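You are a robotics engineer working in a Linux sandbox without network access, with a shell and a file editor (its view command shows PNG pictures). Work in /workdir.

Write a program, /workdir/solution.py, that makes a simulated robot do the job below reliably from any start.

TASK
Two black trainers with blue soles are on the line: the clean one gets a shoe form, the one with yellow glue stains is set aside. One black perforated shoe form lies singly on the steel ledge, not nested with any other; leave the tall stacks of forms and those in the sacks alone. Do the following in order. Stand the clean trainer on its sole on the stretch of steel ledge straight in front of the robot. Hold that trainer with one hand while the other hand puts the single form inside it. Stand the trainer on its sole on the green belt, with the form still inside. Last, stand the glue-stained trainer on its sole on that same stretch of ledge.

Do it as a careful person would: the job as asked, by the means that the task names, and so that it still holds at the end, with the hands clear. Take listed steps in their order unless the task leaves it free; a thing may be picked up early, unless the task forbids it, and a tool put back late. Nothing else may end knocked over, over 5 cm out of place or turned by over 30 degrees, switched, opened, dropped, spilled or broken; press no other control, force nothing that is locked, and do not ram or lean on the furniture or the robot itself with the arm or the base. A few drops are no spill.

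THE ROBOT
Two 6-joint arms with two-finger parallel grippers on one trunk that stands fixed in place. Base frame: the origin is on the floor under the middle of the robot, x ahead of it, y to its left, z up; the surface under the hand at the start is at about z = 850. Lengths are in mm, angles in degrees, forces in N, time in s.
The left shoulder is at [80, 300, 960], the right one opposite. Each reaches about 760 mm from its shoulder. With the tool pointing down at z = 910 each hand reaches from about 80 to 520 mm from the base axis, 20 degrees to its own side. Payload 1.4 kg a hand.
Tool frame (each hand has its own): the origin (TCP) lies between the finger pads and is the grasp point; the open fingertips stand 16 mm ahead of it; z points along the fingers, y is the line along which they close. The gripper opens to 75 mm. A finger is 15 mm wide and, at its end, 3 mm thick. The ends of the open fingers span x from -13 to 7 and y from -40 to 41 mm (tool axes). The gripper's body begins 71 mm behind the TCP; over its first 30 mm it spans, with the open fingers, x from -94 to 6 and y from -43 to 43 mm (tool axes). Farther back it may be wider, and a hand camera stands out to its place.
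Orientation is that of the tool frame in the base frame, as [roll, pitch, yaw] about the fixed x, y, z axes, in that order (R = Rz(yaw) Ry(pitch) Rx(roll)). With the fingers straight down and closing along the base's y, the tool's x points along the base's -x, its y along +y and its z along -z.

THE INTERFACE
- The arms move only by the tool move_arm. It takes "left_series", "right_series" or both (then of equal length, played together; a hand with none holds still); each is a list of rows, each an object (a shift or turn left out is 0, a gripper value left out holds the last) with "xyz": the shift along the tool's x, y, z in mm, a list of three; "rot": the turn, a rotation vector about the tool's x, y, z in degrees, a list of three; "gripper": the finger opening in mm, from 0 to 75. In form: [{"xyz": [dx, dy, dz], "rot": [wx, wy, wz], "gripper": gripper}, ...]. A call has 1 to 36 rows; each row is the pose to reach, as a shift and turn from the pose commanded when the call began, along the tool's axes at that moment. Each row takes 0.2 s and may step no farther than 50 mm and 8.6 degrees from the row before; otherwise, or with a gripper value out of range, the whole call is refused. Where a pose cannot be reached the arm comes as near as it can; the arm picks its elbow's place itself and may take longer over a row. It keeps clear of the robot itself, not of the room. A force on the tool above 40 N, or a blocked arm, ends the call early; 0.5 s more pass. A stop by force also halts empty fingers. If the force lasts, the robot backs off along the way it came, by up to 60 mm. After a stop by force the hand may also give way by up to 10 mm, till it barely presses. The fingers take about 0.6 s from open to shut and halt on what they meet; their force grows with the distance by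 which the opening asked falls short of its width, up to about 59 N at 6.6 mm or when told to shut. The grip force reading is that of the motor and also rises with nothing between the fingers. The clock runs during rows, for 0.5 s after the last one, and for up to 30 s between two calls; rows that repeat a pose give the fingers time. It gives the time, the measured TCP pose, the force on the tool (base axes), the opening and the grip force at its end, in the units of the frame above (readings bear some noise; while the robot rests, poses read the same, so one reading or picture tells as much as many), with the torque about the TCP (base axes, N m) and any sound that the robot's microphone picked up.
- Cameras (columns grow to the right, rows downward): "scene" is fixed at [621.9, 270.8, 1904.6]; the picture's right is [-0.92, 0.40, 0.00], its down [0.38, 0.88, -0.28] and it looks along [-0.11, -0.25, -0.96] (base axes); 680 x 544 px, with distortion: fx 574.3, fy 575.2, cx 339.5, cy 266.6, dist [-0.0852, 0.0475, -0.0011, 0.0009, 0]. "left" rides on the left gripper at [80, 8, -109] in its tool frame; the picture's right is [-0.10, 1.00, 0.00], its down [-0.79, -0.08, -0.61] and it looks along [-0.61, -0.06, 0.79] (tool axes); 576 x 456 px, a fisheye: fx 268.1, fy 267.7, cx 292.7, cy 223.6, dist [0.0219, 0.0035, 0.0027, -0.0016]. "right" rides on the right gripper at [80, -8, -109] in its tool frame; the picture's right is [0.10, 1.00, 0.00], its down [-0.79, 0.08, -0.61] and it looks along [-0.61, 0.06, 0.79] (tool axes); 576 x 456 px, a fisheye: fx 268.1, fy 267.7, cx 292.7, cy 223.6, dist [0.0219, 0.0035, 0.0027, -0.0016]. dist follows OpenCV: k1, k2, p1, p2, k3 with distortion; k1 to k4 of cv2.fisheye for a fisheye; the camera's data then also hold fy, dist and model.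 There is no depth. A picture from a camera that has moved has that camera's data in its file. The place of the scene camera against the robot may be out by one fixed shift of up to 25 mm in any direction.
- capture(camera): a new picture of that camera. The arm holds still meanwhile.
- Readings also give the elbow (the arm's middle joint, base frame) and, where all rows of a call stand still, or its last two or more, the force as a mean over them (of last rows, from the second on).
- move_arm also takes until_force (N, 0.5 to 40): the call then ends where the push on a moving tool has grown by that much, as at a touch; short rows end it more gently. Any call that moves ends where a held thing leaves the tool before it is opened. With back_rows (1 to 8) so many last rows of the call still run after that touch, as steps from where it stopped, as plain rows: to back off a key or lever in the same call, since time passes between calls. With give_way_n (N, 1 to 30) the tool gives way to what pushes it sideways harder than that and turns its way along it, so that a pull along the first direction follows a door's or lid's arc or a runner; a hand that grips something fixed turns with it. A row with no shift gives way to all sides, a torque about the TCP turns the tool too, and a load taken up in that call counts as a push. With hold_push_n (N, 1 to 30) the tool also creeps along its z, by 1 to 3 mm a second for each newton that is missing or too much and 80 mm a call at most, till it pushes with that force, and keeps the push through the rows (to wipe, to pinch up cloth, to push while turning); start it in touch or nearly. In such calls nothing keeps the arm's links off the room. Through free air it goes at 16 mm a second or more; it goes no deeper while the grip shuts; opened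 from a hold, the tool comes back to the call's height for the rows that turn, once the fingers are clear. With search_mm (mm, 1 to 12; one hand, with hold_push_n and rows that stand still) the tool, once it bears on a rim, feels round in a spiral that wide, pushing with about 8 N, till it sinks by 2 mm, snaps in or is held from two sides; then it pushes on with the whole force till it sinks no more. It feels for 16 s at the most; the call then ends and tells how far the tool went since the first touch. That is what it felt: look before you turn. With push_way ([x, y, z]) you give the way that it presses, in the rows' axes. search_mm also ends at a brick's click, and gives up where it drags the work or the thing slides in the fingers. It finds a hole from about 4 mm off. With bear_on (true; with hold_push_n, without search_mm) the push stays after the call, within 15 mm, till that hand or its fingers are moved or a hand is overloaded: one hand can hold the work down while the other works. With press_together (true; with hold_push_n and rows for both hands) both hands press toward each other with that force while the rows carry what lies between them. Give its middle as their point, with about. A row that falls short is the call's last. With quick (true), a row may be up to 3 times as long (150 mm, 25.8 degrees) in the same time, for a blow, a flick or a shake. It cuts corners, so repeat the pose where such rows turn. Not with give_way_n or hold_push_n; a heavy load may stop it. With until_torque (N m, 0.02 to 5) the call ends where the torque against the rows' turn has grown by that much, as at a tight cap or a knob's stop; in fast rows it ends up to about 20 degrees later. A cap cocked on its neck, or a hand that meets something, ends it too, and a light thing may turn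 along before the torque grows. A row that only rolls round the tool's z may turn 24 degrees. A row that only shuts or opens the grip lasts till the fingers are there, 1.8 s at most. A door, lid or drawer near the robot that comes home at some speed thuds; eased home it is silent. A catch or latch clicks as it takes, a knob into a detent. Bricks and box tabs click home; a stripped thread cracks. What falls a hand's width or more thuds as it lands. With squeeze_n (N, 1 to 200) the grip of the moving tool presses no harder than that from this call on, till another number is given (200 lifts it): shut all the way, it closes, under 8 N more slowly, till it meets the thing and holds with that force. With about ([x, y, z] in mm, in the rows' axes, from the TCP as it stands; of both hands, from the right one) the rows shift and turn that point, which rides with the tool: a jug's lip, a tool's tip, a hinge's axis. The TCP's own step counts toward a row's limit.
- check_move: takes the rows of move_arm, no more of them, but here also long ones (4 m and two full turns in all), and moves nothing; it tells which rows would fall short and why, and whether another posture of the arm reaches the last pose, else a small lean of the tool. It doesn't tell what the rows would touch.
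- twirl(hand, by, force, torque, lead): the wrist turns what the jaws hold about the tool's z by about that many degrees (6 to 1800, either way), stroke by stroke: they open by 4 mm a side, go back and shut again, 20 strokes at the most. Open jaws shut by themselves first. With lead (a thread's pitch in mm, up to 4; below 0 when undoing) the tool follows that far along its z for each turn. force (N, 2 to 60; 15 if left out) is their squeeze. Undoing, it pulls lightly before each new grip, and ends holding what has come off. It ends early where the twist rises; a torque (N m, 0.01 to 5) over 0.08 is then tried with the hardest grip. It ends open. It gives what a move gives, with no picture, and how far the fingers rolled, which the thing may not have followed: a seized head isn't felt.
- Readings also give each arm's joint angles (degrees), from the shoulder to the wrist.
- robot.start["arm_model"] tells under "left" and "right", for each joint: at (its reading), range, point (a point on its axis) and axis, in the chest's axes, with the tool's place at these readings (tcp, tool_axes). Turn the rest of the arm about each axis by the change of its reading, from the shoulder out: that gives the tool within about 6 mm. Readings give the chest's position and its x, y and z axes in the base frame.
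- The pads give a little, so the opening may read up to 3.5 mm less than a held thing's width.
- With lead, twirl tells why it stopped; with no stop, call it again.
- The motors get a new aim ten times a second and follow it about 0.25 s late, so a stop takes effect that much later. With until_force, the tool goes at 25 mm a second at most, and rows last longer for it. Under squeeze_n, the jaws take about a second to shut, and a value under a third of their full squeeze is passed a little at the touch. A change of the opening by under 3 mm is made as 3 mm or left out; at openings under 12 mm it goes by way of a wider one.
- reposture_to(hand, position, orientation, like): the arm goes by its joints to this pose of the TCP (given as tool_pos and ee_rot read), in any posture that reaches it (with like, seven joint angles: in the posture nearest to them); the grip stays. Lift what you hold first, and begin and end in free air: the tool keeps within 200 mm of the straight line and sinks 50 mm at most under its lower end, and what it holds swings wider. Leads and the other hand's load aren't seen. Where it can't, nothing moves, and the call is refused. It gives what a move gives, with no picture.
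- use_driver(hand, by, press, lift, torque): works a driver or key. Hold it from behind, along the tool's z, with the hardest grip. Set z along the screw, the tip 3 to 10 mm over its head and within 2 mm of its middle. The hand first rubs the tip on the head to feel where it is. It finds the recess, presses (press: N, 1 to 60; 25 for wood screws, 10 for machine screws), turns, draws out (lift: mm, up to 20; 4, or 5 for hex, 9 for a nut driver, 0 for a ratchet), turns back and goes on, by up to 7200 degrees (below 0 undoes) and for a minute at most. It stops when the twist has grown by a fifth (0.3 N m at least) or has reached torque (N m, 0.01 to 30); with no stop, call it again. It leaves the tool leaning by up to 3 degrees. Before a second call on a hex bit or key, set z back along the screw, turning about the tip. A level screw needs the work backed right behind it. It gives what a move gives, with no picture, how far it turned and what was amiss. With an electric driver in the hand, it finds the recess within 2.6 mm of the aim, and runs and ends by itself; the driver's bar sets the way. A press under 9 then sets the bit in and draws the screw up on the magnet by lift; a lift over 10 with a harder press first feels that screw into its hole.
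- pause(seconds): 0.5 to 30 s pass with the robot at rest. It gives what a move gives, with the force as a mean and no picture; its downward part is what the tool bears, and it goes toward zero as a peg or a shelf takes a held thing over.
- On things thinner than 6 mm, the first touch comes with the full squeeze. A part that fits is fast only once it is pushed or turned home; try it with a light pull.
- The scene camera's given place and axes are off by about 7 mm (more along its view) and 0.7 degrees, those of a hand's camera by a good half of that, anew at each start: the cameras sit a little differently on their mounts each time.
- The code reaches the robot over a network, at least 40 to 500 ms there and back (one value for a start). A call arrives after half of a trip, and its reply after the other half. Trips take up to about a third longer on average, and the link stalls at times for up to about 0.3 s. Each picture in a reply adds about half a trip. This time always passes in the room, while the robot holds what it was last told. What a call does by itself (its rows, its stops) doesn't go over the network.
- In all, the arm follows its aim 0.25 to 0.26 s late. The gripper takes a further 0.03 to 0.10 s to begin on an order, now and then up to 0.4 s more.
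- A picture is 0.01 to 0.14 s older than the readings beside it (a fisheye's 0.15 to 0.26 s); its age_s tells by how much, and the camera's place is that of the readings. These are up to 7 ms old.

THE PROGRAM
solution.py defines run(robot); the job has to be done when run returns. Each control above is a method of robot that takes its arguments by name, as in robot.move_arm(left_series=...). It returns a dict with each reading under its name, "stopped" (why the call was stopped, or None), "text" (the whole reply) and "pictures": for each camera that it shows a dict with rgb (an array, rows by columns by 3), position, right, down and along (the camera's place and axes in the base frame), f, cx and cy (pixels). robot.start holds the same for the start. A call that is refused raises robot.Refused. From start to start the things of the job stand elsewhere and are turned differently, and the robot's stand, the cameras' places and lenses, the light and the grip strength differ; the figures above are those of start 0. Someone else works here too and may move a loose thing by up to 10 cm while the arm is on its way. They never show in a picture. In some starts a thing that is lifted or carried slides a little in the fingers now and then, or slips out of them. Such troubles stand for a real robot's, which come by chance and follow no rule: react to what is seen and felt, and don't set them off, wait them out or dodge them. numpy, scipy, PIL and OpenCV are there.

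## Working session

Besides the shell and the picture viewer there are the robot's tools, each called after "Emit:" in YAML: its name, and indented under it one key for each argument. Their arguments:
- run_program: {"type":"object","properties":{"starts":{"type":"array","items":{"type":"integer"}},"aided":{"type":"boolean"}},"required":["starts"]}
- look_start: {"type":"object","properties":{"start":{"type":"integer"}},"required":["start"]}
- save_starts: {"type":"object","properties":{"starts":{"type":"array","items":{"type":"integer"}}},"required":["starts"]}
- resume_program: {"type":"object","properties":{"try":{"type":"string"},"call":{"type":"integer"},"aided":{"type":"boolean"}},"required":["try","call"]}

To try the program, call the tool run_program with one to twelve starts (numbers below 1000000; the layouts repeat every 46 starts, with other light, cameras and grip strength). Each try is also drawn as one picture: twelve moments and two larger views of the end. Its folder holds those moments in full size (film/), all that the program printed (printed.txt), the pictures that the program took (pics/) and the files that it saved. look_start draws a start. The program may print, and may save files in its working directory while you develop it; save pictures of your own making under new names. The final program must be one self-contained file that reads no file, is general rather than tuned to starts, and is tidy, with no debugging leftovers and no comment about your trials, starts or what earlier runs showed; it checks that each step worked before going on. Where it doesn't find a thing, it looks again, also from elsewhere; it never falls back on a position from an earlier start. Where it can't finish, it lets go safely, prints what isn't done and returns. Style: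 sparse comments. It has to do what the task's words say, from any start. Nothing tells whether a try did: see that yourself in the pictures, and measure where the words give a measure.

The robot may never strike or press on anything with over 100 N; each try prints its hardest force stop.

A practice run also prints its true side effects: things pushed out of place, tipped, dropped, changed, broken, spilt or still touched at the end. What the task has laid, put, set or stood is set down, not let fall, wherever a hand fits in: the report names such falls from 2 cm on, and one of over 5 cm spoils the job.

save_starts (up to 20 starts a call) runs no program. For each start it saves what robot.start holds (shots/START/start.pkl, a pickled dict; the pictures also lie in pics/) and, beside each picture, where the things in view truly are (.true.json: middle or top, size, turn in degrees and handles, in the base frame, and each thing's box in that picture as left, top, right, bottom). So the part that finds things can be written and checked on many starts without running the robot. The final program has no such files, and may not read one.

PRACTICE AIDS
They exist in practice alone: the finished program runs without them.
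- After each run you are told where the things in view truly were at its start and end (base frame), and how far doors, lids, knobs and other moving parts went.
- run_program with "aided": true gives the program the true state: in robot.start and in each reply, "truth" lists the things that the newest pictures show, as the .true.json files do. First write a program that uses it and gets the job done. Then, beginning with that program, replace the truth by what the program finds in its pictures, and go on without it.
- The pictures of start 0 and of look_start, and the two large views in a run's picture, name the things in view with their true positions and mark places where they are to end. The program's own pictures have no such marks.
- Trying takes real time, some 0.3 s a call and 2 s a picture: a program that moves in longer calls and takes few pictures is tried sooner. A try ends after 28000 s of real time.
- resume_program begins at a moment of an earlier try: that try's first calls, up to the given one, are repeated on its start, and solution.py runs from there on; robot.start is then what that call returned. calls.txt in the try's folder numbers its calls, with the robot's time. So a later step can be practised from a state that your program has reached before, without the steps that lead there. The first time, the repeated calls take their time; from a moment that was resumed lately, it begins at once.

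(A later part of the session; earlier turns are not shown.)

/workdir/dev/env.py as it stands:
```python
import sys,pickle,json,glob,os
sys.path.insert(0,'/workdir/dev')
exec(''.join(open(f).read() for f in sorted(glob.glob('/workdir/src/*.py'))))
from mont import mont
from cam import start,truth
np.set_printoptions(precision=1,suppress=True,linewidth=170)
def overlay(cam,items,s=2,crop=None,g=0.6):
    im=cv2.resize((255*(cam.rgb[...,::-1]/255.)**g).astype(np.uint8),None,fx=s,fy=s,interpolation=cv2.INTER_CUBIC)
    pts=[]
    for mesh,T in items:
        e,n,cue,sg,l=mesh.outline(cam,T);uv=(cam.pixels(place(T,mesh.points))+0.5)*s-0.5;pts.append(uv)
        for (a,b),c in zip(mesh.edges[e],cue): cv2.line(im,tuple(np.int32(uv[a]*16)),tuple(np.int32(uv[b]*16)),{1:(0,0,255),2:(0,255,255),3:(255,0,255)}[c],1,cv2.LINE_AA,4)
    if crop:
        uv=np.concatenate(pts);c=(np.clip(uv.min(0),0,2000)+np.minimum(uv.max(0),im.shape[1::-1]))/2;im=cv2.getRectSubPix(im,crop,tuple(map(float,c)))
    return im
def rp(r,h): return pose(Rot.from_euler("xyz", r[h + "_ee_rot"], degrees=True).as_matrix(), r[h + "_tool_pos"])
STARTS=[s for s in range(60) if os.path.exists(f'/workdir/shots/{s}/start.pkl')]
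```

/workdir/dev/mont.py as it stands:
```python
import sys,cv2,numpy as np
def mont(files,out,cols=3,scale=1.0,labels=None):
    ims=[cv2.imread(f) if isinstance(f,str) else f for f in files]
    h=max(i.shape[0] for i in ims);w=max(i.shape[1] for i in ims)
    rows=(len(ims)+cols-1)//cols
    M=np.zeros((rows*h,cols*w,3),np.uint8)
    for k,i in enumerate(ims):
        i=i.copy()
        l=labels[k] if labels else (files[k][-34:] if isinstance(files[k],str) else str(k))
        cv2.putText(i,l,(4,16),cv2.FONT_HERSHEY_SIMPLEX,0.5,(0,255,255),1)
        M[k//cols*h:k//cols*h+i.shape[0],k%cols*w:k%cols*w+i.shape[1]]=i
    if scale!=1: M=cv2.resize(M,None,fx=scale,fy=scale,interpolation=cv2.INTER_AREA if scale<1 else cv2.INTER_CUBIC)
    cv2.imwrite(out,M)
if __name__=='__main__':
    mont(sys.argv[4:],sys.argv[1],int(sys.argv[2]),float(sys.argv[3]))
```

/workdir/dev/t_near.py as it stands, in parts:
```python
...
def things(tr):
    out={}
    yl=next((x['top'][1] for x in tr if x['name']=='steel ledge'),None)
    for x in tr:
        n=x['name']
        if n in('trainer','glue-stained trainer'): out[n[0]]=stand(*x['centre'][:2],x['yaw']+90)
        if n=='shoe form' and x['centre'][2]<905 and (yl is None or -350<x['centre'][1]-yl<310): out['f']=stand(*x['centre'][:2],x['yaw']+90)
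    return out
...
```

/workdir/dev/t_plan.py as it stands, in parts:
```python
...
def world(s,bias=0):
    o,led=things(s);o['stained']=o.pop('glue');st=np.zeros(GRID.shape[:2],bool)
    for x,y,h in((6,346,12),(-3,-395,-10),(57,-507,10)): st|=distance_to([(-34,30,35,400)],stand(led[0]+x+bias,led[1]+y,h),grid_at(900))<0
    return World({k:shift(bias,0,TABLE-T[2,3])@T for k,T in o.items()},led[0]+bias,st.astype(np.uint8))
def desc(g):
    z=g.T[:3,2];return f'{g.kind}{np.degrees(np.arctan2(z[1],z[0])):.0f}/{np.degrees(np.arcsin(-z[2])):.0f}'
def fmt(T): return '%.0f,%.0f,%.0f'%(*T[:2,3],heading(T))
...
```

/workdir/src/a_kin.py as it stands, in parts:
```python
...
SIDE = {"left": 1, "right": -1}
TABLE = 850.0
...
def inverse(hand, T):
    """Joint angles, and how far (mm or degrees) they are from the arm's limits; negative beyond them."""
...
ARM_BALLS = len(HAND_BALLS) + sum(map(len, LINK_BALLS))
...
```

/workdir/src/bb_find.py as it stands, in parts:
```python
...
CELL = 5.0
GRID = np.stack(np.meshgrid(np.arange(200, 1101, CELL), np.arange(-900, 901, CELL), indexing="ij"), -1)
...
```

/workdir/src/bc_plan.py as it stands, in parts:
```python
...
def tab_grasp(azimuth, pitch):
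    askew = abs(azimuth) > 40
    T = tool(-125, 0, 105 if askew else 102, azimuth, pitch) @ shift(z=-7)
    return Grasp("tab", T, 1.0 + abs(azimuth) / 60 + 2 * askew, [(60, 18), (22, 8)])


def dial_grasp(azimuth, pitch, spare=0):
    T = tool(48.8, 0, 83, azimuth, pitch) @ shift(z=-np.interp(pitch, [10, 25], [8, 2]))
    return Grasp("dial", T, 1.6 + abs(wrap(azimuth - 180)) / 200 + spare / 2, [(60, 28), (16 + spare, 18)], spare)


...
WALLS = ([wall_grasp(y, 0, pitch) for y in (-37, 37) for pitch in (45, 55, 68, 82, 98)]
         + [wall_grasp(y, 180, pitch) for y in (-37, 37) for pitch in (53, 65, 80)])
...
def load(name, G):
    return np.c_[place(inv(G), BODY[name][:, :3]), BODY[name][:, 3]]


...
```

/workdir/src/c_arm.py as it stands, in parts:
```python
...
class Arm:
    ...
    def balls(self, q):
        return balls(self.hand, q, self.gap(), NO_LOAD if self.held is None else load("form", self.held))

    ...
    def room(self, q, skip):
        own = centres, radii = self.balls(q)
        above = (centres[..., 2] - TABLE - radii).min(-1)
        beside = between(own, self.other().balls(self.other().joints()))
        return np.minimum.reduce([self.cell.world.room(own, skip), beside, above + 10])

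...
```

```bash
cd /workdir; cat dev/hooks.py; cat dev/lg; cat dev/sub.py; cat dev/showlog.py
```

```text
# ======== dev hooks (not in the final file)
import pickle, signal, time, traceback, functools
np.set_printoptions(precision=1, suppress=True, linewidth=200)
TIMES, SNAPS = {}, {}
LOG, OUT, STATE = [], [], {"said": {}, "true": {}, "calls": 0}


def say(*a):
    OUT.append("%4.0f %3d " % (STATE.get("t", 0), STATE["calls"]) + " ".join(map(str, a)))


def fmt(T):
    return "%.0f,%.0f,%.0f" % (*T[:2, 3], heading(T))


def desc(g):
    z = g.T[:3, 2]
    return f"{g.kind}{np.degrees(np.arctan2(z[1], z[0])):.0f}/{np.degrees(np.arcsin(-z[2])):.0f}"


def note(truth):
    out, true, said = [], STATE["true"], STATE["said"]
    for x in truth:
        if x["name"] == "steel ledge":
            STATE["ledge"] = x["top"][:2]
    yl = STATE.get("ledge", [0, 0])[1]
    for x in truth:
        n = x["name"]
        if n in ("trainer", "glue-stained trainer") or n == "shoe form" and -350 < x["centre"][1] - yl < 310:
            k = {"t": "clean", "g": "stained", "s": "form"}[n[0]]
            true[k] = stand(*x["centre"][:2], x["yaw"] + 90, x["foot_top_z"][0])
            c = x["centre"]
            if k == "form" and "clean" in true and apart(true[k], true["clean"])[0] < 170:
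                c = ["in", *np.round(place(inv(true["clean"]), [c])[0])]
            line = f"{k} {' '.join(map(str, c))} h{wrap(x['yaw'] + 90)} t{x['tilt']} z{x['foot_top_z'][0]}"
            if said.get(k) != line:
                out.append(line)
            said[k] = line
    for x in truth:
        n = x["name"]
        if "tongue" in n or "dial" in n:
            k = min((k for k in true if k != "form"), key=lambda k: np.linalg.norm(true[k][:2, 3] - x["centre"][:2]), default="?")
            if said.get((n, k)) is not None and abs(said[n, k] - x["now"]) > 1.5 or (n, k) not in said:
                out.append(f"{k[0]}.{n[-4:]} {x['now']}")
                said[n, k] = x["now"]
    if out:
        say("    TRUE", " | ".join(out).replace(".0", ""))


class Proxy:
    def __init__(self, robot):
        self.robot, self.start, self.Refused = robot, robot.start, robot.Refused

    def __getattr__(self, name):
        def call(**kw):
            STATE["calls"] += 1
            t0 = time.time()
            try:
                r = getattr(self.robot, name)(**kw)
                TIMES[name] = TIMES.get(name, 0) + time.time() - t0
            except self.Refused as e:
                say("REFUSED", name, str(e)[:200])
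                raise
            STATE["t"] = r.get("time_s", STATE.get("t", 0))
            if r.get("stopped"):
                say("STOPPED", r["stopped"][:70], [r[h + "_joint angles"] for h in SIDE if h in r["stopped"]], [r[h + "_tool_pos"] for h in SIDE if h in r["stopped"]], str(kw)[-150:] if "blocked" in r["stopped"] else "")
            if "out of reach" in r.get("text", ""):
                say("REACH", r["text"][:260].replace("\n", " "))
            if STATE["t"] > 1100:
                raise Enough
            if name == "capture":
                LOG.append([STATE.get("tag", ""), kw["camera"], dict(r)])
                note(r.get("truth") or [])
            elif "sound" in r and r["sound"]:
                say("SOUND", r["sound"])
            return r
        return call


def hook(cls, name, before=None, after=None):
    inner = getattr(cls, name)

    def outer(self, *a, **kw):
        if before:
            before(self, *a, **kw)
        result = None
        try:
            result = inner(self, *a, **kw)
            return result
        except Setback as e:
            if not getattr(e, "said", 0):
                e.said = 1
                say("SETBACK", e)
            raise
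        finally:
            if after:
                after(self, result, *a, **kw)
    setattr(cls, name, outer)


def errors(self, *a):
    if self.world:
        say("  world", " | ".join(f"{k} {fmt(T)}" for k, T in self.world.things.items()))


def surveyed(self, *a):
    if self.world:
        w = self.world
        say("survey ledge", w.ledge, w.right, w.left, STATE.get("ledge"), (align.shares * 100).astype(int), [round(a.mount_share, 2) for a in self.arms.values()])
        errors(self)
        STATE["stacks"] = (w.to_stacks < 0)


def looked(self, result, arm, name=None, *a, **kw):
    if getattr(self, "seen", None) is None:
        return
    (cam, T, share, x), self.seen = self.seen, None
    name = name if isinstance(name, str) else "form"
    LOG[-1][0] = f"{name} {share:.2f}"
    LOG[-1][2]["fit"] = (name, T, cam.blind)
    G = inv(arm.mount @ T)
    say(f"  look#{len(LOG) - 1} {name} {share:.2f}", x, "tcp", G[:3, 3], "lead", np.round(arm.aim[:3, 3] - arm.at()[:3, 3]))


def state(arm):
    r, h = arm.cell.reading, arm.hand
    return f"{h[0]} lead {np.round(arm.aim[:3, 3] - arm.at()[:3, 3])} F {np.round(r[h + '_contact_force'])} gap {arm.gap()}"


def dev(self, tag, arm, cams=("scene",)):
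    STATE["tag"] = tag
    say("  " + tag, state(arm))
    for cam in cams if "truth" in self.robot.start else ():
        self.robot.capture(camera=cam)
    STATE["tag"] = ""


hook(Cell, "overview", before=lambda self: say("OVERVIEW"))
Cell.dev = lambda self, tag, arm: dev(self, tag, arm, (arm.hand,))
hook(Cell, "survey", after=surveyed)
hook(Cell, "review", after=errors)
hook(Cell, "look", after=looked)
hook(Cell, "in_hand", after=lambda self, r, arm, cam: say("  inhand %.2f" % self.in_hand_seen[0], self.in_hand_seen[1], arm.held[:3, 3]))
hook(Cell, "tongue", after=lambda self, r, arm: say(f"  tongue#{len(LOG) - 1}", np.round(getattr(self, "tongue_seen", 0)), state(arm)))
hook(Cell, "slip_under", after=lambda self, r, *a: say("UNDER", r))
hook(Cell, "move", before=lambda self, name, hand, g, goal: say("MOVE", name, hand, desc(g), fmt(goal), "%.1f" % self.world.total))
hook(Cell, "put_in", before=lambda self, hand, f, h: say("FILL", hand, desc(f), desc(h)))
hook(Cell, "take", after=lambda self, r, arm, *a: say("  taken", state(arm)))
hook(Cell, "let_go", before=lambda self, arm: dev(self, "letgo", arm, ()))
hook(Arm, "follow", after=lambda self, r, *a: dev(self.cell, "followed", self))
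hook(Arm, "goto")
hook(World, "next_move")


def plain(x):
    if isinstance(x, Grasp):
        return "grasp", next(i for i, g in enumerate(ALL_GRASPS) if g is x)
    if isinstance(x, Arm):
        return "arm", x.hand
    if isinstance(x, (tuple, list)):
        return "seq", [plain(v) for v in x]
    return "raw", x


def rich(cell, x):
    kind, v = x
    return ALL_GRASPS[v] if kind == "grasp" else cell.arms[v] if kind == "arm" else tuple(rich(cell, u) for u in v) if kind == "seq" else v


ALL_GRASPS = [g for group in (GRASPS["clean"], GRASPS["form"], HOLDS, FILLS) for g in group]


def snapshot(method):
    def take(cell, *args):
        if not cell.world:
            return
        keep = lambda o, *drop: {k: plain(v) for k, v in vars(o).items() if k not in drop}
        SNAPS[STATE["calls"]] = pickle.dumps(dict(
            method=method, args=plain(args), state=STATE, world={k: v for k, v in vars(cell.world).items() if k != "tried"},
            cell=keep(cell, "robot", "reading", "arms", "world", "seen", "swings"),
            reading={k: v for k, v in cell.reading.items() if k not in ("pictures", "truth")},
            arms={h: keep(a, "cell") for h, a in cell.arms.items()}))
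        say("SNAP", method)
    return take


def restore(robot, blob):
    s = pickle.loads(blob)
    start, robot.start = robot.start, s["reading"]
    cell = Cell(robot)
    robot.start = {**start, **({"truth": []} if AIDED else {})}
    STATE.update(s["state"])
    cell.world = World.__new__(World)
    vars(cell.world).update(s["world"], tried={k: [] for k in MESH})
    vars(cell).update({k: rich(cell, v) for k, v in s["cell"].items()})
    for h, a in cell.arms.items():
        vars(a).update({k: rich(cell, v) for k, v in s["arms"][h].items()})
    return cell, s["method"], rich(cell, s["args"])


for m in "insert", "put_in", "move":
    hook(Cell, m, before=snapshot(m))
STOP_AFTER, AIDED = None, True


class Enough(BaseException):
    pass


def stop_after(name):
    def stop(*a, **kw):
        raise Enough
    hook(Cell, name, after=stop)


real_run = run


def run(robot):
    def late(*a):
        raise TimeoutError("watchdog")
    signal.signal(signal.SIGALRM, late); signal.alarm(3000)
    t = time.time()
    try:
        note(robot.start.get("truth") or [])
        real_run(Proxy(robot))
    except Enough:
        pass
    except BaseException:
        say(traceback.format_exc())
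        print(traceback.format_exc()[-600:])
    print("real s", round(time.time() - t), "calls", STATE["calls"], {k: round(v) for k, v in TIMES.items()})
    pickle.dump(SNAPS, open("snaps.pkl", "wb"))
    open("log.txt", "w").write("\n".join(OUT) + "\n")
    pickle.dump(LOG, open("log.pkl", "wb"))
    pickle.dump(STATE, open("state.pkl", "wb"))
#!/bin/sh
# dev/lg RUN [from-pattern]
sed -n "/${2:-.}/,\$p" /workdir/runs/$1/log.txt | cut -c1-230 | sed 's/\. / /g; s/\.\]/]/g; s/  */ /g; s/\[ /[/g'
def sub(f,*pairs):
    f='/workdir/'+f;s=open(f).read()
    for a,b in zip(pairs[::2],pairs[1::2]):
        assert a in s,a
        s=s.replace(a,b)
    open(f,'w').write(s)
exec(open('/workdir/dev/env.py').read())
L=pickle.load(open(sys.argv[1]+'/log.pkl','rb'))
idx=eval(sys.argv[2]) if len(sys.argv)>2 else range(len(L))
cols=int(sys.argv[3]) if len(sys.argv)>3 else 3
sc=float(sys.argv[4]) if len(sys.argv)>4 else 1
ims=[];lab=[]
for i in idx:
    tag,c,r=L[i];cam=Camera(r['pictures'][c]);items=[]
    if 'fit' in r and len(sys.argv)<6:
        k,T,cam.blind=r['fit'];items=[(MESH[k],T)]
    im=overlay(cam,items,1,g=0.55);ims.append(im[:330,40:540] if c!='scene' else cv2.resize(im,(500,330)));lab.append(f'{i} {c} {tag}')
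mont(ims,'/workdir/view/a.png',cols,sc,lab)
```

```bash
cd /workdir; ls runs | tail -14; for r in 024_start65 024_start82; do echo == $r; dev/lg $r | grep -E "survey|MOVE|FILL|SETBACK|STOPPED|SOUND|world|REACH"; done; ls runs/024_start65
```

```text
023_start43
023_start9
024_start28
024_start33
024_start37
024_start49
024_start54
024_start60
024_start65
024_start69
024_start75
024_start78
024_start82
024_start9
== 024_start65
 25 17 survey ledge 424.0 -355.0 315.0 [430.0, 0.0] [89 88 100 94 98 100 96 95 99] [np.float64(0.91), np.float64(0.95)]
 25 17 world clean 693,132,-115 | stained 705,-121,6 | form 471,102,-26
 25 17 MOVE form left form0/80 476,125,-105 2.1
 74 47 world clean 693,132,-115 | stained 705,-121,6 | form 470,123,-105
 74 47 MOVE form right form180/47 476,125,-120 1.9
 119 82 world clean 693,132,-115 | stained 705,-121,6 | form 478,125,-120
 119 82 MOVE form left form180/85 476,155,-105 2.1
 164 109 world clean 693,132,-115 | stained 705,-121,6 | form 474,156,-105
 164 109 MOVE clean left dial140/16 456,-25,-165 5.0
 209 139 world clean 459,-16,-162 | stained 705,-121,6 | form 474,156,-105
 209 139 MOVE clean left wall180/53 356,65,90 1.3
 256 169 world clean 356,70,88 | stained 705,-121,6 | form 474,156,-105
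 256 169 FILL left form-0/89 tab0/24
 284 187 SETBACK the form is not where it was
 319 206 world clean 356,70,88 | stained 705,-121,6 | form 475,218,-99
 319 206 MOVE form left form180/72 476,185,-105 5.2
 370 240 world clean 356,70,88 | stained 705,-121,6 | form 489,199,-108
 370 240 MOVE form left form180/80 476,185,-105 4.9
 415 267 world clean 356,70,88 | stained 705,-121,6 | form 478,185,-106
 415 267 FILL left form-0/89 tab0/24
 522 351 world clean 352,72,90 | stained 705,-121,6
 522 351 MOVE clean right wall0/45 576,95,15 2.8
 566 385 world clean 583,100,16 | stained 705,-121,6
 566 385 MOVE clean left tab0/22 776,155,15 1.6
 608 412 world clean 773,149,15 | stained 705,-121,6
 608 412 MOVE stained right wall0/45 436,5,75 1.4
 648 441 world clean 773,149,15 | stained 435,5,75
== 024_start82
 29 17 survey ledge 437.0 -365.0 315.0 [430.0, 0.0] [90 89 100 82 91 100 99 83 98] [np.float64(0.9), np.float64(0.94)]
 29 17 world clean 722,130,151 | stained 695,-162,-153 | form 460,58,-98
 29 17 MOVE form right form180/47 489,115,-105 1.7
 76 46 world clean 722,130,151 | stained 696,-162,-153 | form 490,114,-103
 76 46 MOVE clean left dial180/25 469,-65,-165 8.2
 143 84 world clean 473,-64,-163 | stained 695,-162,-153 | form 490,114,-103
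 143 84 MOVE clean right wall180/53 469,-35,165 2.3
 192 116 world clean 464,-36,169 | stained 696,-162,-153 | form 490,114,-103
 192 116 MOVE clean left wall180/53 369,25,90 1.2
 224 134 STOPPED stopped in row 8 (left hand): the held thing left the tool; the comman [[36.6, 29.7, 0.0, 77.1, 48.1, 64.2, -47.1]] [[416.4, -18.9, 947.8]] 
 225 135 SETBACK the left arm stopped: stopped in row 8 (left hand): the held thing left the tool; the commanded pose is now the measured one
 235 141 world clean 389,7,106 | stained 696,-162,-153 | form 490,114,-103
 235 141 MOVE clean left wall180/53 369,25,90 1.1
 283 172 world clean 370,24,94 | stained 696,-162,-153 | form 490,114,-103
 283 172 FILL left form-0/89 tab0/24
 417 256 world clean 371,24,91 | stained 696,-162,-153
 417 256 MOVE clean right wall0/45 589,85,15 2.8
 465 286 world clean 595,89,17 | stained 696,-162,-153
 465 286 MOVE clean left tab0/22 789,145,15 1.6
 496 303 STOPPED stopped in row 4 (left hand): the held thing left the tool; the comman [[27.2, 45.1, 0.0, 64.3, 13.5, 129.4, 18.8]] [[648.8, 104.4, 971.7]] 
 497 304 SETBACK the left arm stopped: stopped in row 4 (left hand): the held thing left the tool; the commanded pose is now the measured one
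 507 310 world clean 725,122,15 | stained 696,-162,-153
 507 310 MOVE stained right dial170/25 429,-5,-105 2.8
 556 339 world clean 725,122,15 | stained 442,1,-106
calls.txt
film
film.png
log.pkl
log.txt
pics
printed.txt
snaps.pkl
solution.py
state.pkl
```

```bash
cd /workdir; cat > dev/t_stack.py <<'E'
import pickle,sys
for run in sys.argv[1:]:
    L=pickle.load(open(f'/workdir/runs/{run}/log.pkl','rb'))
    last=None
    print(run)
    for i,(tag,c,r) in enumerate(L):
        t=[(x['name'],x['centre'],x.get('tilt')) for x in r.get('truth',[]) if 'stack' in x['name'] or ('form' in x['name'] and x['centre'][1]>300)]
        t=[x for x in t if x[1][1]>280]
        if t and c=='scene':
            s=str(t)[:200]
            if s!=last: print(i,round(r.get('time_s',0)),tag,c,s)
            last=s
E
python dev/t_stack.py 024_start65 024_start82 | cut -c1-260
```

```text
024_start65
2 0  scene [('shoe form', [435.0, 346.0, 1033.0], 0), ('shoe form', [435.0, 346.0, 1040.0], 0), ('shoe form', [435.0, 346.0, 1025.0], 0), ('shoe form', [435.0, 346.0, 1047.0], 0), ('shoe form', [435.0, 346.0, 10
17 0 followed scene [('shoe form', [436.0, 346.0, 892.0], 0), ('shoe form', [436.0, 346.0, 899.0], 0), ('shoe form', [436.0, 346.0, 884.0], 0), ('shoe form', [436.0, 346.0, 877.0], 0), ('shoe form', [436.0, 346.0, 906.0]
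18 0  scene [('shoe form', [435.0, 346.0, 1040.0], 0), ('shoe form', [435.0, 346.0, 1033.0], 0), ('shoe form', [435.0, 346.0, 1047.0], 0), ('shoe form', [435.0, 346.0, 1025.0], 0), ('shoe form', [435.0, 346.0, 10
23 0  scene [('shoe form', [435.0, 346.0, 1033.0], 0), ('shoe form', [435.0, 346.0, 1040.0], 0), ('shoe form', [435.0, 346.0, 1025.0], 0), ('shoe form', [435.0, 346.0, 1047.0], 0), ('shoe form', [435.0, 346.0, 10
28 0  scene [('shoe form', [435.0, 346.0, 1040.0], 0), ('shoe form', [435.0, 346.0, 1033.0], 0), ('shoe form', [435.0, 346.0, 1047.0], 0), ('shoe form', [435.0, 346.0, 1025.0], 0), ('shoe form', [435.0, 346.0, 10
33 0  scene [('shoe form', [435.0, 346.0, 1033.0], 0), ('shoe form', [435.0, 346.0, 1040.0], 0), ('shoe form', [435.0, 346.0, 1025.0], 0), ('shoe form', [435.0, 346.0, 1047.0], 0), ('shoe form', [435.0, 346.0, 10
42 0 followed scene [('shoe form', [436.0, 348.0, 899.0], 0), ('shoe form', [436.0, 348.0, 892.0], 0), ('shoe form', [436.0, 348.0, 906.0], 0), ('shoe form', [436.0, 348.0, 884.0], 0), ('shoe form', [436.0, 348.0, 914.0]
43 0  scene [('shoe form', [435.0, 348.0, 1032.0], 0), ('shoe form', [435.0, 348.0, 1040.0], 0), ('shoe form', [435.0, 348.0, 1025.0], 0), ('shoe form', [435.0, 348.0, 1047.0], 0), ('shoe form', [435.0, 348.0, 10
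47 0 followed scene [('shoe form', [436.0, 348.0, 884.0], 0), ('shoe form', [436.0, 348.0, 892.0], 0), ('shoe form', [436.0, 348.0, 877.0], 0), ('shoe form', [436.0, 348.0, 899.0], 0), ('shoe form', [436.0, 348.0, 869.0]
48 0  scene [('shoe form', [435.0, 348.0, 1032.0], 0), ('shoe form', [435.0, 348.0, 1040.0], 0), ('shoe form', [435.0, 348.0, 1025.0], 0), ('shoe form', [435.0, 348.0, 1047.0], 0), ('shoe form', [435.0, 348.0, 10
67 0  scene [('shoe form', [435.0, 348.0, 1040.0], 0), ('shoe form', [435.0, 348.0, 1032.0], 0), ('shoe form', [435.0, 348.0, 1047.0], 0), ('shoe form', [435.0, 348.0, 1025.0], 0), ('shoe form', [435.0, 348.0, 10
72 0 followed scene [('shoe form', [435.0, 348.0, 1032.0], 0), ('shoe form', [435.0, 348.0, 1040.0], 0), ('shoe form', [435.0, 348.0, 1025.0], 0), ('shoe form', [435.0, 348.0, 1047.0], 0), ('shoe form', [435.0, 348.0, 10
78 0  scene [('shoe form', [435.0, 348.0, 1040.0], 0), ('shoe form', [435.0, 348.0, 1032.0], 0), ('shoe form', [435.0, 348.0, 1047.0], 0), ('shoe form', [435.0, 348.0, 1025.0], 0), ('shoe form', [435.0, 348.0, 10
82 0 followed scene [('shoe form', [435.0, 348.0, 1032.0], 0), ('shoe form', [435.0, 348.0, 1040.0], 0), ('shoe form', [435.0, 348.0, 1025.0], 0), ('shoe form', [435.0, 348.0, 1047.0], 0), ('shoe form', [435.0, 348.0, 10
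024_start82
2 0  scene [('shoe form', [435.0, 346.0, 1040.0], 0), ('shoe form', [435.0, 346.0, 1047.0], 0), ('shoe form', [435.0, 346.0, 1033.0], 0), ('shoe form', [435.0, 346.0, 1055.0], 0), ('shoe form', [435.0, 346.0, 10
13 0  scene [('shoe form', [435.0, 347.0, 1047.0], 0), ('shoe form', [435.0, 347.0, 1040.0], 0), ('shoe form', [435.0, 347.0, 1055.0], 0), ('shoe form', [435.0, 347.0, 1033.0], 0), ('shoe form', [435.0, 347.0, 10
18 0 followed scene [('shoe form', [435.0, 347.0, 1040.0], 0), ('shoe form', [435.0, 347.0, 1047.0], 0), ('shoe form', [435.0, 347.0, 1033.0], 0), ('shoe form', [435.0, 347.0, 1055.0], 0), ('shoe form', [435.0, 347.0, 10
24 0  scene [('shoe form', [435.0, 347.0, 1047.0], 0), ('shoe form', [435.0, 347.0, 1040.0], 0), ('shoe form', [435.0, 347.0, 1055.0], 0), ('shoe form', [435.0, 347.0, 1033.0], 0), ('shoe form', [435.0, 347.0, 10
53 0  scene [('shoe form', [435.0, 347.0, 1040.0], 0), ('shoe form', [435.0, 347.0, 1047.0], 0), ('shoe form', [435.0, 347.0, 1033.0], 0), ('shoe form', [435.0, 347.0, 1055.0], 0), ('shoe form', [435.0, 347.0, 10
58 0  scene [('shoe form', [435.0, 347.0, 1047.0], 0), ('shoe form', [435.0, 347.0, 1040.0], 0), ('shoe form', [435.0, 347.0, 1055.0], 0), ('shoe form', [435.0, 347.0, 1033.0], 0), ('shoe form', [435.0, 347.0, 10
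62 0 followed scene [('shoe form', [435.0, 347.0, 1040.0], 0), ('shoe form', [435.0, 347.0, 1047.0], 0), ('shoe form', [435.0, 347.0, 1033.0], 0), ('shoe form', [435.0, 347.0, 1055.0], 0), ('shoe form', [435.0, 347.0, 10
```

```bash
cd /workdir; dev/lg 024_start65 | sed -n '/FILL/,/MOVE form left form180\/80/p' | head -40; echo; dev/lg 024_start82 | sed -n '1,/MOVE clean right/p' | cut -c1-170| head -40
```

```text
 256 169 FILL left form-0/89 tab0/24
 266 173 look#29 clean 0.58 [2 2 -0.5 -1.4 1 7.1 0.4] tcp [-183.7 2.4 112.2] lead [1 3 1]
 269 176 look#30 clean 0.57 [1.6 2.2 -0.7 -2.4 -0.2 0.7 0.1] tcp [-152.5 1.6 106.8] lead [3 2 0]
 273 181 look#31 clean 0.67 [2 2 -0.4 -3.5 0.2 0.5 -0.2] tcp [-133.8 -0.8 98.3] lead [-0 -1 -2]
 276 183 taken r lead [-0 -1 -2] F [1 0 1] gap 14.0
 284 187 TRUE clean 357 67 905 h88 t0 z850 | form 493 228 869 h-104 t0 z850
 284 187 SETBACK the form is not where it was
 284 187 look#32 form 0.37 [-3.4 -0.1 0.2 -7.4 3.8 26.2 -0.1] tcp [8.6 0.8 68.2] lead [2 2 -3]
 284 187 taken l lead [2 2 -3] F [1 -0 -0] gap 75.0
 284 187 letgo r lead [-0 -1 -2] F [0 -0 2] gap 14.0
 301 195 OVERVIEW
 319 206 world clean 356,70,88 | stained 705,-121,6 | form 475,218,-99
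 319 206 SNAP move
 319 206 MOVE form left form180/72 476,185,-105 5.2
 336 210 look#37 form 0.96 [0.6 0.5 1.8 2.6 18.2 12.3 -1.3] tcp [13.5 -17.2 78.8] lead [1 3 -3]
 340 215 look#38 form 0.85 [0.6 0.7 1.9 2 0.8 1.1 -0 ] tcp [-4.7 -2.6 33.5] lead [-1 3 3]
 343 218 look#39 form 0.92 [0.3 0.7 1.8 2.2 0.3 -0.2 0 ] tcp [-5.1 -2 41.1] lead [-1 3 2]
 346 221 look#40 form 0.85 [0.1 0.8 1.6 2.5 0.3 0.3 0.1] tcp [-5.6 0.2 24.7] lead [-2 3 -7]
 348 224 look#41 form 0.86 [0.1 0.9 1.7 2.7 0 -0.1 -0 ] tcp [-5.3 0.2 20.4] lead [-4 4 -11]
 350 226 taken l lead [-2 3 -11] F [0 -2 3] gap 68.5
 354 229 followed l lead [-0 -0 -3] F [-10 4 -2] gap 68.5
 354 230 TRUE form 492 196 899 h-108 t1 z879
 356 232 letgo l lead [-2 0 -7] F [-2 1 3] gap 68.5
 370 240 TRUE form 490 196 869 h-108 t0 z850
 370 240 world clean 356,70,88 | stained 705,-121,6 | form 489,199,-108
 370 240 SNAP move
 370 240 MOVE form left form180/80 476,185,-105 4.9
 415 267 FILL left form-0/89 tab0/24
 425 271 look#49 clean 0.62 [1.8 1.9 -0.6 -1 0.8 7.4 0.5] tcp [-183.3 2.6 112.7] lead [1 2 1]
 429 275 look#50 clean 0.60 [1.8 2.2 -0.7 -2.2 -0.2 0.6 0 ] tcp [-153.1 0.5 104.2] lead [4 0 1]
 432 279 look#51 clean 0.55 [1.2 2.3 -1.2 -3.3 -1.3 0.5 0.2] tcp [-132.9 -2.2 99.2] lead [0 0 -2]
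 434 281 taken r lead [1 0 -1] F [0 -1 0] gap 14.0
 443 285 TRUE clean 357 67 905 h89 t0 z850 | form in 117 -120 19 h-106 t0 z850
 443 285 look#52 form 1.00 [0.8 0.3 -1.1 1.6 2.4 -1.6 0.7] tcp [-19.4 -5.6 77.2] lead [3 1 -3]
 448 290 look#53 form 0.90 [0.3 1 -0.8 1 -1.1 -1.8 -0.1] tcp [-22.4 -2.3 35.2] lead [2 -2 2]
 451 294 look#54 form 0.94 [-0.2 1.8 -0.8 0.9 0.5 1.1 -0 ] tcp [-18.9 -1.5 18.5] lead [-2 0 -1]
 454 296 taken l lead [-1 0 -1] F [5 -1 1] gap 66.5
 456 299 TRUE form in 117 -115 49 h-105 t1 z879
 456 299 inhand 1.00 [1 1.7 1.3 0.6 0.6 -1.8] [-19.3 -0.2 18.7]
 468 302 SNAP insert

 0 0 TRUE clean 720 129 903 h151 t0 z848 | form 458 57 869 h-98 t0 z850 | stained 694 -162 903 h-153 t0 z848
 12 6 OVERVIEW
 29 17 survey ledge 437.0 -365.0 315.0 [430.0, 0.0] [90 89 100 82 91 100 99 83 98] [np.float64(0.9), np.float64(0.94)]
 29 17 world clean 722,130,151 | stained 695,-162,-153 | form 460,58,-98
 29 17 SNAP move
 29 17 MOVE form right form180/47 489,115,-105 1.7
 42 21 look#3 form 0.90 [-3.1 -4.1 1.5 -3.4 -7.1 -1.6 -1 ] tcp [-0 7.6 68.7] lead [-1 2 -1]
 46 25 look#4 form 0.86 [-2.6 -4.5 2.4 -2.6 2.1 -0.8 -0.6] tcp [1.7 -3.1 35.6] lead [0 -1 -3]
 50 28 look#5 form 0.85 [-2.8 -5.5 2.7 -2.6 -0.1 0.4 -0.3] tcp [0.7 -0.9 18.5] lead [1 -2 -8]
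 53 30 taken r lead [0 -3 -7] F [-1 -1 1] gap 68.5
 58 33 followed r lead [-0 1 -5] F [1 1 0] gap 68.5
 58 34 TRUE form 489 111 907 h-104 t0 z887 | c.dial 0
 64 39 letgo r lead [-0 0 -10] F [-2 -1 1] gap 68.5
 76 46 TRUE form 488 112 869 h-103 t0 z850
 76 46 world clean 722,130,151 | stained 696,-162,-153 | form 490,114,-103
 76 46 SNAP move
 76 46 MOVE clean left dial180/25 469,-65,-165 8.2
 91 50 TRUE c.ngue -19.7
 91 50 look#8 clean 0.74 [-0.1 -2.1 -0.5 9.9 5.5 1 0.1] tcp [109.3 6.2 122.9] lead [3 2 -1]
 96 54 look#9 clean 0.42 [-0.1 -1.5 0.1 10.7 0.4 -3.1 -0.3] tcp [64.8 -2.2 103.3] lead [1 -2 -5]
 101 59 look#10 clean 0.44 [0.3 -2.6 0.3 9.6 -3 3.1 -0.2] tcp [43.1 0.9 85.6] lead [-2 -2 -12]
 106 64 look#11 clean 0.33 [1.8 -3.4 0.7 10 1 3.3 -0.4] tcp [48.8 2.3 84.5] lead [-10 -1 -12]
 110 66 taken l lead [-9 1 -14] F [5 -0 2] gap 25.1
 125 72 followed l lead [-9 -10 -13] F [1 7 0] gap 23.9
 125 73 TRUE clean 479 -57 907 h-164 t3 z850 | form in -55 -160 19 h-103 t0 z850
 131 78 letgo l lead [-12 -12 -22] F [1 2 3] gap 23.9
 143 84 TRUE clean 473 -65 905 h-163 t0 z850 | form 488 112 869 h-103 t0 z850
 143 84 world clean 473,-64,-163 | stained 695,-162,-153 | form 490,114,-103
 143 84 SNAP move
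 143 84 MOVE clean right wall180/53 469,-35,165 2.3
```

```bash
cd /workdir; cat dev/plans; cat dev/t_plan.py; cat dev/env.py; ls shots | tr '\n' ' '; ls shots/15 shots/15/pics
```

```text
#!/bin/bash
cd /workdir; (python dev/t_plan.py "range(0,46,2)" > /tmp/p0.txt & python dev/t_plan.py "range(1,46,2)" > /tmp/p1.txt; wait); sort -n /tmp/p0.txt /tmp/p1.txt | sed 's/>[-0-9,]*//g; s/:form[-0-9/]*//g; s/FILL \(.\) form-*[0-9]*.\([0-9]*\) tab0.[0-9]*/FILL\1\2/; s/:wall/w/g; s/:dial/d/g; s/:tab/t/g; s/\/[0-9]*//g' | cut -c1-170
exec(open('/workdir/dev/t_far.py').read().split("if __name__")[0])
import time
def world(s,bias=0):
    o,led=things(s);o['stained']=o.pop('glue');st=np.zeros(GRID.shape[:2],bool)
    for x,y,h in((6,346,12),(-3,-395,-10),(57,-507,10)): st|=distance_to([(-34,30,35,400)],stand(led[0]+x+bias,led[1]+y,h),grid_at(900))<0
    return World({k:shift(bias,0,TABLE-T[2,3])@T for k,T in o.items()},led[0]+bias,st.astype(np.uint8))
def desc(g):
    z=g.T[:3,2];return f'{g.kind}{np.degrees(np.arctan2(z[1],z[0])):.0f}/{np.degrees(np.arcsin(-z[2])):.0f}'
def fmt(T): return '%.0f,%.0f,%.0f'%(*T[:2,3],heading(T))
if __name__=='__main__':
  for s in eval(sys.argv[1]):
    if s not in STARTS: continue
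    w=world(s);line=f'{s:2d}';t=time.time();rng=np.random.default_rng(s)
    def do(name,m):
        global line
        hand,g,goal=m;line+=f' {name[0].upper()}{hand[0]}:{desc(g)}>{fmt(goal)}'+(f'[{w.total:.0f}]' if w.total>5 else '');w.things[name]=shift(*rng.normal(size=2)*5)@goal@spin(Z,rng.normal()*3)
    try:
        for i in range(8):
            name,m=w.staging(1.5+0.7*max(i-2,0))
            if not name: line+=f' FILL {m[0][0]} {desc(m[1])} {desc(m[2])} [{w.info[0]:.1f}]';break
            do(name,m)
        else: line+=' LOOP'
        del w.things['form']
        for i in range(4):
            if w.on_belt('clean',w.things['clean'])>5: break
            do('clean',w.to_belt())
        for i in range(4):
            if w.on_ledge('stained',w.things['stained'])>0: break
            do('stained',w.to_ledge())
    except Setback as e: line+=' FAIL '+str(e)
    print(line,'%.0fs'%(time.time()-t),flush=True)
import sys,pickle,json,glob,os
sys.path.insert(0,'/workdir/dev')
exec(''.join(open(f).read() for f in sorted(glob.glob('/workdir/src/*.py'))))
from mont import mont
from cam import start,truth
np.set_printoptions(precision=1,suppress=True,linewidth=170)
def overlay(cam,items,s=2,crop=None,g=0.6):
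    im=cv2.resize((255*(cam.rgb[...,::-1]/255.)**g).astype(np.uint8),None,fx=s,fy=s,interpolation=cv2.INTER_CUBIC)
    pts=[]
    for mesh,T in items:
        e,n,cue,sg,l=mesh.outline(cam,T);uv=(cam.pixels(place(T,mesh.points))+0.5)*s-0.5;pts.append(uv)
        for (a,b),c in zip(mesh.edges[e],cue): cv2.line(im,tuple(np.int32(uv[a]*16)),tuple(np.int32(uv[b]*16)),{1:(0,0,255),2:(0,255,255),3:(255,0,255)}[c],1,cv2.LINE_AA,4)
    if crop:
        uv=np.concatenate(pts);c=(np.clip(uv.min(0),0,2000)+np.minimum(uv.max(0),im.shape[1::-1]))/2;im=cv2.getRectSubPix(im,crop,tuple(map(float,c)))
    return im
def rp(r,h): return pose(Rot.from_euler("xyz", r[h + "_ee_rot"], degrees=True).as_matrix(), r[h + "_tool_pos"])
STARTS=[s for s in range(60) if os.path.exists(f'/workdir/shots/{s}/start.pkl')]
0 1 10 11 12 13 14 15 16 17 18 19 2 20 22 23 24 25 26 27 28 29 3 30 31 32 33 34 35 36 37 38 39 4 40 41 42 43 44 45 46 47 48 49 5 50 51 52 53 54 55 56 57 58 59 6 7 8 9 shots/15:
pics
start.pkl

shots/15/pics:
000_left.json
000_left.png
000_left.true.json
000_right.json
000_right.png
000_right.true.json
000_scene.json
000_scene.png
000_scene.true.json
```

Emit:
look_start:
  start: 15

```text
time_s: 0.0
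left_tool_pos: [397.1, 300.1, 886.0]
left_ee_rot: [179.6, 0.0, 179.5]
left_contact_force: [0.0, 0.1, 0.0]
left_wrist_torque: [0.02, -0.03, -0.03]
left_finger_gap: 74.9
left_grip_force: 0.1
left_joint angles: [0.2, 26.7, 0.0, 93.1, 60.2, 90.4, -0.3]
left_elbow: [198.0, 299.1, 1196.0]
right_tool_pos: [291.9, -377.2, 884.7]
right_ee_rot: [-179.6, 0.0, 179.9]
right_contact_force: [-0.2, 0.9, 0.9]
right_wrist_torque: [-0.01, 0.01, 0.0]
right_finger_gap: 74.9
right_grip_force: 0.1
right_joint angles: [-15.4, 7.2, 0.0, 119.1, 53.5, 90.4, -15.3]
right_elbow: [110.8, -314.0, 1222.0]
chest position: [-0.2, -0.3, 960.0]
chest axes: [[1.0, 0.0, 0.0], [0.0, 1.0, 0.0], [0.0, 0.0, 1.0]]
pictures: runs/025_start15/pics/000_scene.png, runs/025_start15/pics/000_right.png, runs/025_start15/pics/000_left.png
```

View /workdir/runs/025_start15/pics/000_scene.png

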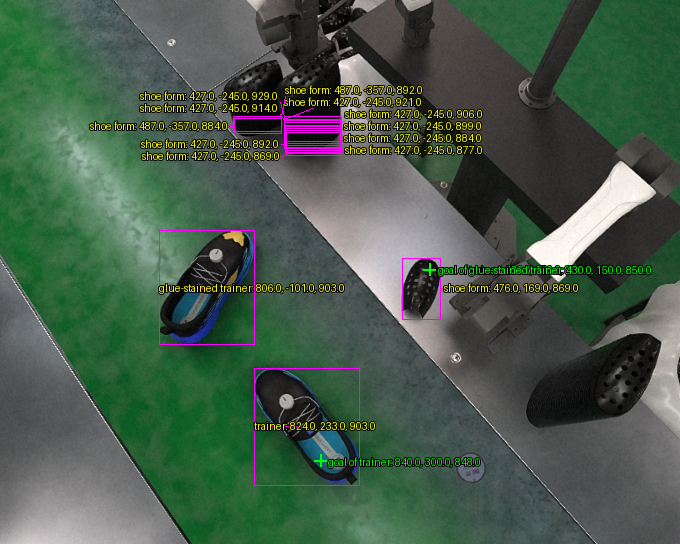

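```bash
cd /workdir; cat > dev/t15.py <<'E'
exec(open('/workdir/dev/t_plan.py').read().split("if __name__")[0])
for s in (15,):
    w=world(s);print(s,w.ledge,w.right,w.left,{k:fmt(T) for k,T in w.things.items()})
    S=w.things['stained']
    cands=[('dial',az,p,sp) for az in range(0,360,10) for p in (4,8,11,16,25,35,45,60) for sp in (0,)]
    res=[]
    for hand in SIDE:
        for _,az,p,sp in cands:
            g=dial_grasp(az,p,sp);q,sl=inverse(hand,S@g.poses);room=w.room(balls(hand,q,g.opening),['stained'])
            res.append((room.min(),sl.min(),hand,desc(g),q[-1].round()))
        for az in range(-100,101,10):
            for p in (4,10,22,35,50):
                g=tab_grasp(az,p);q,sl=inverse(hand,S@g.poses);room=w.room(balls(hand,q,g.opening),['stained'])
                res.append((room.min(),sl.min(),hand,desc(g),q[-1].round()))
        for g in WALLS:
                q,sl=inverse(hand,S@g.poses);room=w.room(balls(hand,q,g.opening),['stained'])
                res.append((room.min(),sl.min(),hand,desc(g),q[-1].round()))
    for r in sorted([r for r in res if r[1]>0],key=lambda r:-r[0])[:14]: print('%.1f %.1f'%r[:2],*r[2:])
    print('left best'); 
    for r in sorted([r for r in res if r[2]=='left'],key=lambda r:-r[1])[:5]: print('%.1f %.1f'%r[:2],*r[2:])
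E
python dev/t15.py
```

```text
Traceback (most recent call last):
  File "/workdir/dev/t15.py", line 1, in <module>
    exec(open('/workdir/dev/t_plan.py').read().split("if __name__")[0])
    ~~~~^^^^^^^^^^^^^^^^^^^^^^^^^^^^^^^^^^^^^^^^^^^^^^^^^^^^^^^^^^^^^^^
  File "<string>", line 1
    exec(open('/workdir/dev/t_far.py').read().split("
                                                    ^
SyntaxError: unterminated string literal (detected at line 1)
```

```bash
cd /workdir; sed -i '1s/.*/exec(open("\/workdir\/dev\/t_plan.py").read().split("\\nif __name__")[0])/' dev/t15.py; python dev/t15.py
```

```text
15 430.0 -205.0 455.0 {'clean': '824,233,-88', 'form': '476,169,-149', 'stained': '806,-101,-157'}
-2.8 0.2 right dial130/4 [ 25.  80.  26.  -9. -52.   5.]
-6.9 22.0 right dial140/4 [ 23.  69.  49. -22. -40.   3.]
-6.9 16.2 right dial140/8 [ 23.  69.  44. -13. -39.   7.]
-9.1 10.4 right dial140/11 [ 23.  70.  39.  -5. -39.   9.]
-11.3 32.7 right dial150/8 [ 21.  63.  56. -20. -27.   4.]
-11.3 26.7 right dial150/11 [ 20.  64.  52. -13. -27.   6.]
-13.5 38.7 right dial150/4 [ 21.  64.  60. -29. -28.   2.]
-13.5 13.8 right dial150/16 [ 20.  66.  42.  -1. -26.   8.]
-17.3 43.4 right dial160/8 [ 18.  60.  62. -24. -15.   2.]
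-19.0 48.7 right dial160/4 [ 18.  61.  65. -32. -15.   1.]
-19.0 37.2 right dial160/11 [ 18.  60.  59. -18. -14.   3.]
-19.0 23.9 right dial160/16 [ 17.  62.  50.  -6. -14.   4.]
-22.8 41.4 right dial170/11 [ 15.  59.  61. -19.  -2.   0.]
-23.4 47.4 right dial170/4 [ 15.  60.  68. -33.  -2.   0.]
left best
-7.6 -39.7 left dial130/4 [-32.  81.  26. -12.   5.  -0.]
-7.7 -40.5 left dial120/4 [-29.  81.  26. -12.  -8.   1.]
-8.3 -45.6 left dial140/4 [-35.  81.  26. -12.  18.  -1.]
6.8 -45.8 left dial130/8 [-32.  79.  26.  -7.   5.  -1.]
6.7 -46.5 left dial120/8 [-29.  79.  26.  -7.  -8.   1.]
```

```bash
cd /workdir; cat > dev/t15.py <<'E'
exec(open("/workdir/dev/t_plan.py").read().split("\nif __name__")[0])
w=world(15)
S=w.things['stained']
hand='right'
for sp in (0,4,8):
  for p in (4,6,8,11):
    line=f'sp{sp} p{p:2d}: '
    for az in range(115,146,5):
        g=dial_grasp(az,p,sp);q,sl=inverse(hand,S@g.poses);b=balls(hand,q,g.opening)
        c,r=b
        i, j = np.moveaxis(np.round((c[..., :2] - GRID[0, 0]) / CELL).astype(int).clip(0), -1, 0)
        st=(w.to_stacks[i,j]-r)
        line+=f' | az{az} sl{sl[-1]:4.0f} st{st[-1].min():4.0f}#{st[-1].argmin()} tb{(c[-1,:,2]-r-TABLE)[-ARM_BALLS:].min():3.0f}'
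    print(line)
E
python dev/t15.py
```

```text
sp0 p 4:  | az115 sl -40 st  12#22 tb-14 | az120 sl -26 st   7#22 tb-12 | az125 sl -12 st   6#22 tb-11 | az130 sl   0 st   1#22 tb-10 | az135 sl  12 st  -4#22 tb-10 | az140 sl  22 st -13#22 tb-10 | az145 sl  31 st -17#22 tb-10
sp0 p 6:  | az115 sl -43 st   7#22 tb-10 | az120 sl -29 st   7#22 tb -9 | az125 sl -15 st   1#22 tb -7 | az130 sl  -2 st   1#22 tb -6 | az135 sl   9 st  -9#22 tb -6 | az140 sl  19 st -13#22 tb -6 | az145 sl  28 st -18#22 tb -6
sp0 p 8:  | az115 sl -48 st   7#22 tb -7 | az120 sl -32 st   7#22 tb -5 | az125 sl -18 st   2#22 tb -3 | az130 sl  -6 st  -4#22 tb -2 | az135 sl   6 st  -9#22 tb -1 | az140 sl  16 st -13#22 tb -1 | az145 sl  25 st -18#22 tb -1
sp0 p11:  | az115 sl -55 st   9#22 tb -3 | az120 sl -39 st   2#22 tb -0 | az125 sl -24 st  -2#22 tb  2 | az130 sl -11 st  -2#22 tb  4 | az135 sl   0 st  -9#22 tb  5 | az140 sl  10 st -17#22 tb  5 | az145 sl  19 st -18#22 tb  5
sp4 p 4:  | az115 sl -39 st  12#22 tb-13 | az120 sl -24 st  12#22 tb-12 | az125 sl -10 st   6#22 tb-11 | az130 sl   3 st   1#22 tb-10 | az135 sl  14 st  -4#22 tb-10 | az140 sl  25 st -13#22 tb-10 | az145 sl  34 st -14#22 tb-10
sp4 p 6:  | az115 sl -42 st  12#22 tb-10 | az120 sl -27 st   7#22 tb -8 | az125 sl -13 st   7#22 tb -7 | az130 sl  -0 st   1#22 tb -6 | az135 sl  12 st  -4#22 tb -5 | az140 sl  22 st -10#22 tb -5 | az145 sl  32 st -14#22 tb -5
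sp4 p 8:  | az115 sl -46 st   9#22 tb -7 | az120 sl -31 st   7#22 tb -4 | az125 sl -16 st   2#22 tb -3 | az130 sl  -3 st   1#22 tb -1 | az135 sl   9 st  -9#22 tb -1 | az140 sl  19 st -10#22 tb -1 | az145 sl  28 st -18#22 tb -1
sp4 p11:  | az115 sl -54 st   9#22 tb -2 | az120 sl -37 st   5#22 tb  1 | az125 sl -22 st   2#22 tb  3 | az130 sl  -9 st  -2#22 tb  5 | az135 sl   3 st  -9#22 tb  6 | az140 sl  13 st -10#22 tb  6 | az145 sl  22 st -18#22 tb  6
sp8 p 4:  | az115 sl -37 st  17#22 tb-13 | az120 sl -22 st  12#22 tb-12 | az125 sl  -8 st   7#22 tb-10 | az130 sl   5 st   1#22 tb-10 | az135 sl  17 st  -2#22 tb-10 | az140 sl  28 st  -6#22 tb-10 | az145 sl  38 st -14#22 tb-10
sp8 p 6:  | az115 sl -41 st  13#22 tb -9 | az120 sl -25 st  12#22 tb -8 | az125 sl -11 st   7#22 tb -6 | az130 sl   2 st   1#22 tb -5 | az135 sl  14 st  -2#22 tb -5 | az140 sl  25 st -10#22 tb -5 | az145 sl  35 st -14#22 tb -5
sp8 p 8:  | az115 sl -45 st  13#22 tb -6 | az120 sl -29 st   7#22 tb -4 | az125 sl -14 st   7#22 tb -2 | az130 sl  -1 st   2#22 tb -0 | az135 sl  11 st  -2#22 tb -0 | az140 sl  22 st -10#22 tb -0 | az145 sl  32 st -18#22 tb -0
sp8 p11:  | az115 sl -53 st   9#22 tb -1 | az120 sl -36 st   9#22 tb  2 | az125 sl -20 st   2#22 tb  4 | az130 sl  -7 st  -2#22 tb  6 | az135 sl   5 st  -6#22 tb  7 | az140 sl  16 st -10#22 tb  7 | az145 sl  25 st -14#22 tb  7
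```

```bash
cd /workdir; dev/lg 024_start49 | grep -E "MOVE|FILL|SETBACK|world|look#(14|21|28) " | cut -c1-150; python dev/showlog.py runs/024_start49 "[14,21,28]" 3 1
```

```text
 29 17 world clean 758,24,127 | stained 786,-260,147 | form 445,-27,71
 29 17 MOVE form right form0/80 475,-225,105 1.9
 84 51 world clean 758,24,127 | stained 786,-260,147 | form 476,-228,102
 84 51 MOVE clean left dial-140/16 455,45,165 5.5
 142 82 world clean 456,59,-174 | stained 786,-260,147 | form 476,-228,102
 142 82 MOVE clean right wall180/53 355,-135,-90 1.3
 156 86 SETBACK the clean is not where it was
 156 86 look#14 clean 0.33 [2.1 0.7 2.2 3.1 0 -12.1 -1.8] tcp [-25 26.3 127.1] lead [1 2 -5]
 162 88 world clean 456,59,-175 | stained 786,-260,147 | form 476,-228,102
 162 88 MOVE clean left wall180/53 455,15,-165 2.3
 208 114 world clean 453,17,-169 | stained 786,-260,147 | form 476,-228,102
 208 114 MOVE clean right wall180/53 355,-135,-90 1.2
 221 118 SETBACK the clean is not where it was
 221 118 look#21 clean 0.31 [2.7 1 2.1 3.6 1.2 -10.5 -1.7] tcp [-23.6 28.3 124.1] lead [2 3 -1]
 226 120 world clean 453,17,-169 | stained 786,-260,147 | form 476,-228,102
 226 120 MOVE clean left wall180/53 455,-15,-165 2.3
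 275 148 world clean 453,-15,-168 | stained 786,-260,147 | form 476,-228,102
 275 148 MOVE clean right wall180/53 355,-135,-90 1.2
 287 152 SETBACK the clean is not where it was
 287 152 look#28 clean 0.37 [4.8 -3 -0.9 0.2 2.3 0.7 0.7] tcp [-18.3 40.7 120.5] lead [3 4 -1]
 292 154 world clean 453,-15,-168 | stained 786,-260,147 | form 476,-228,102
 292 154 MOVE clean right wall180/53 355,-135,-90 2.0
 337 179 world clean 347,-148,-95 | stained 786,-260,147 | form 476,-228,102
 337 179 FILL right form-0/89 tab0/24
 371 195 SETBACK the form is not where it was
 392 203 world clean 347,-148,-95 | stained 786,-260,147 | form 492,-313,103
 392 203 FILL right form-0/89 tab0/24
 523 283 world clean 348,-149,-95 | stained 786,-260,147
 523 283 MOVE clean left wall0/45 635,45,15 2.9
 581 315 world clean 628,41,13 | stained 786,-260,147
 581 315 MOVE clean right tab0/10 775,75,15 1.5
 623 341 world clean 770,79,16 | stained 786,-260,147
 623 341 MOVE stained right dial-170/16 575,-165,150 3.7
 668 368 world clean 770,79,16 | stained 574,-167,154
 668 368 MOVE stained right wall180/53 415,-15,-105 1.4
 717 398 world clean 770,79,16 | stained 410,-19,-105
```

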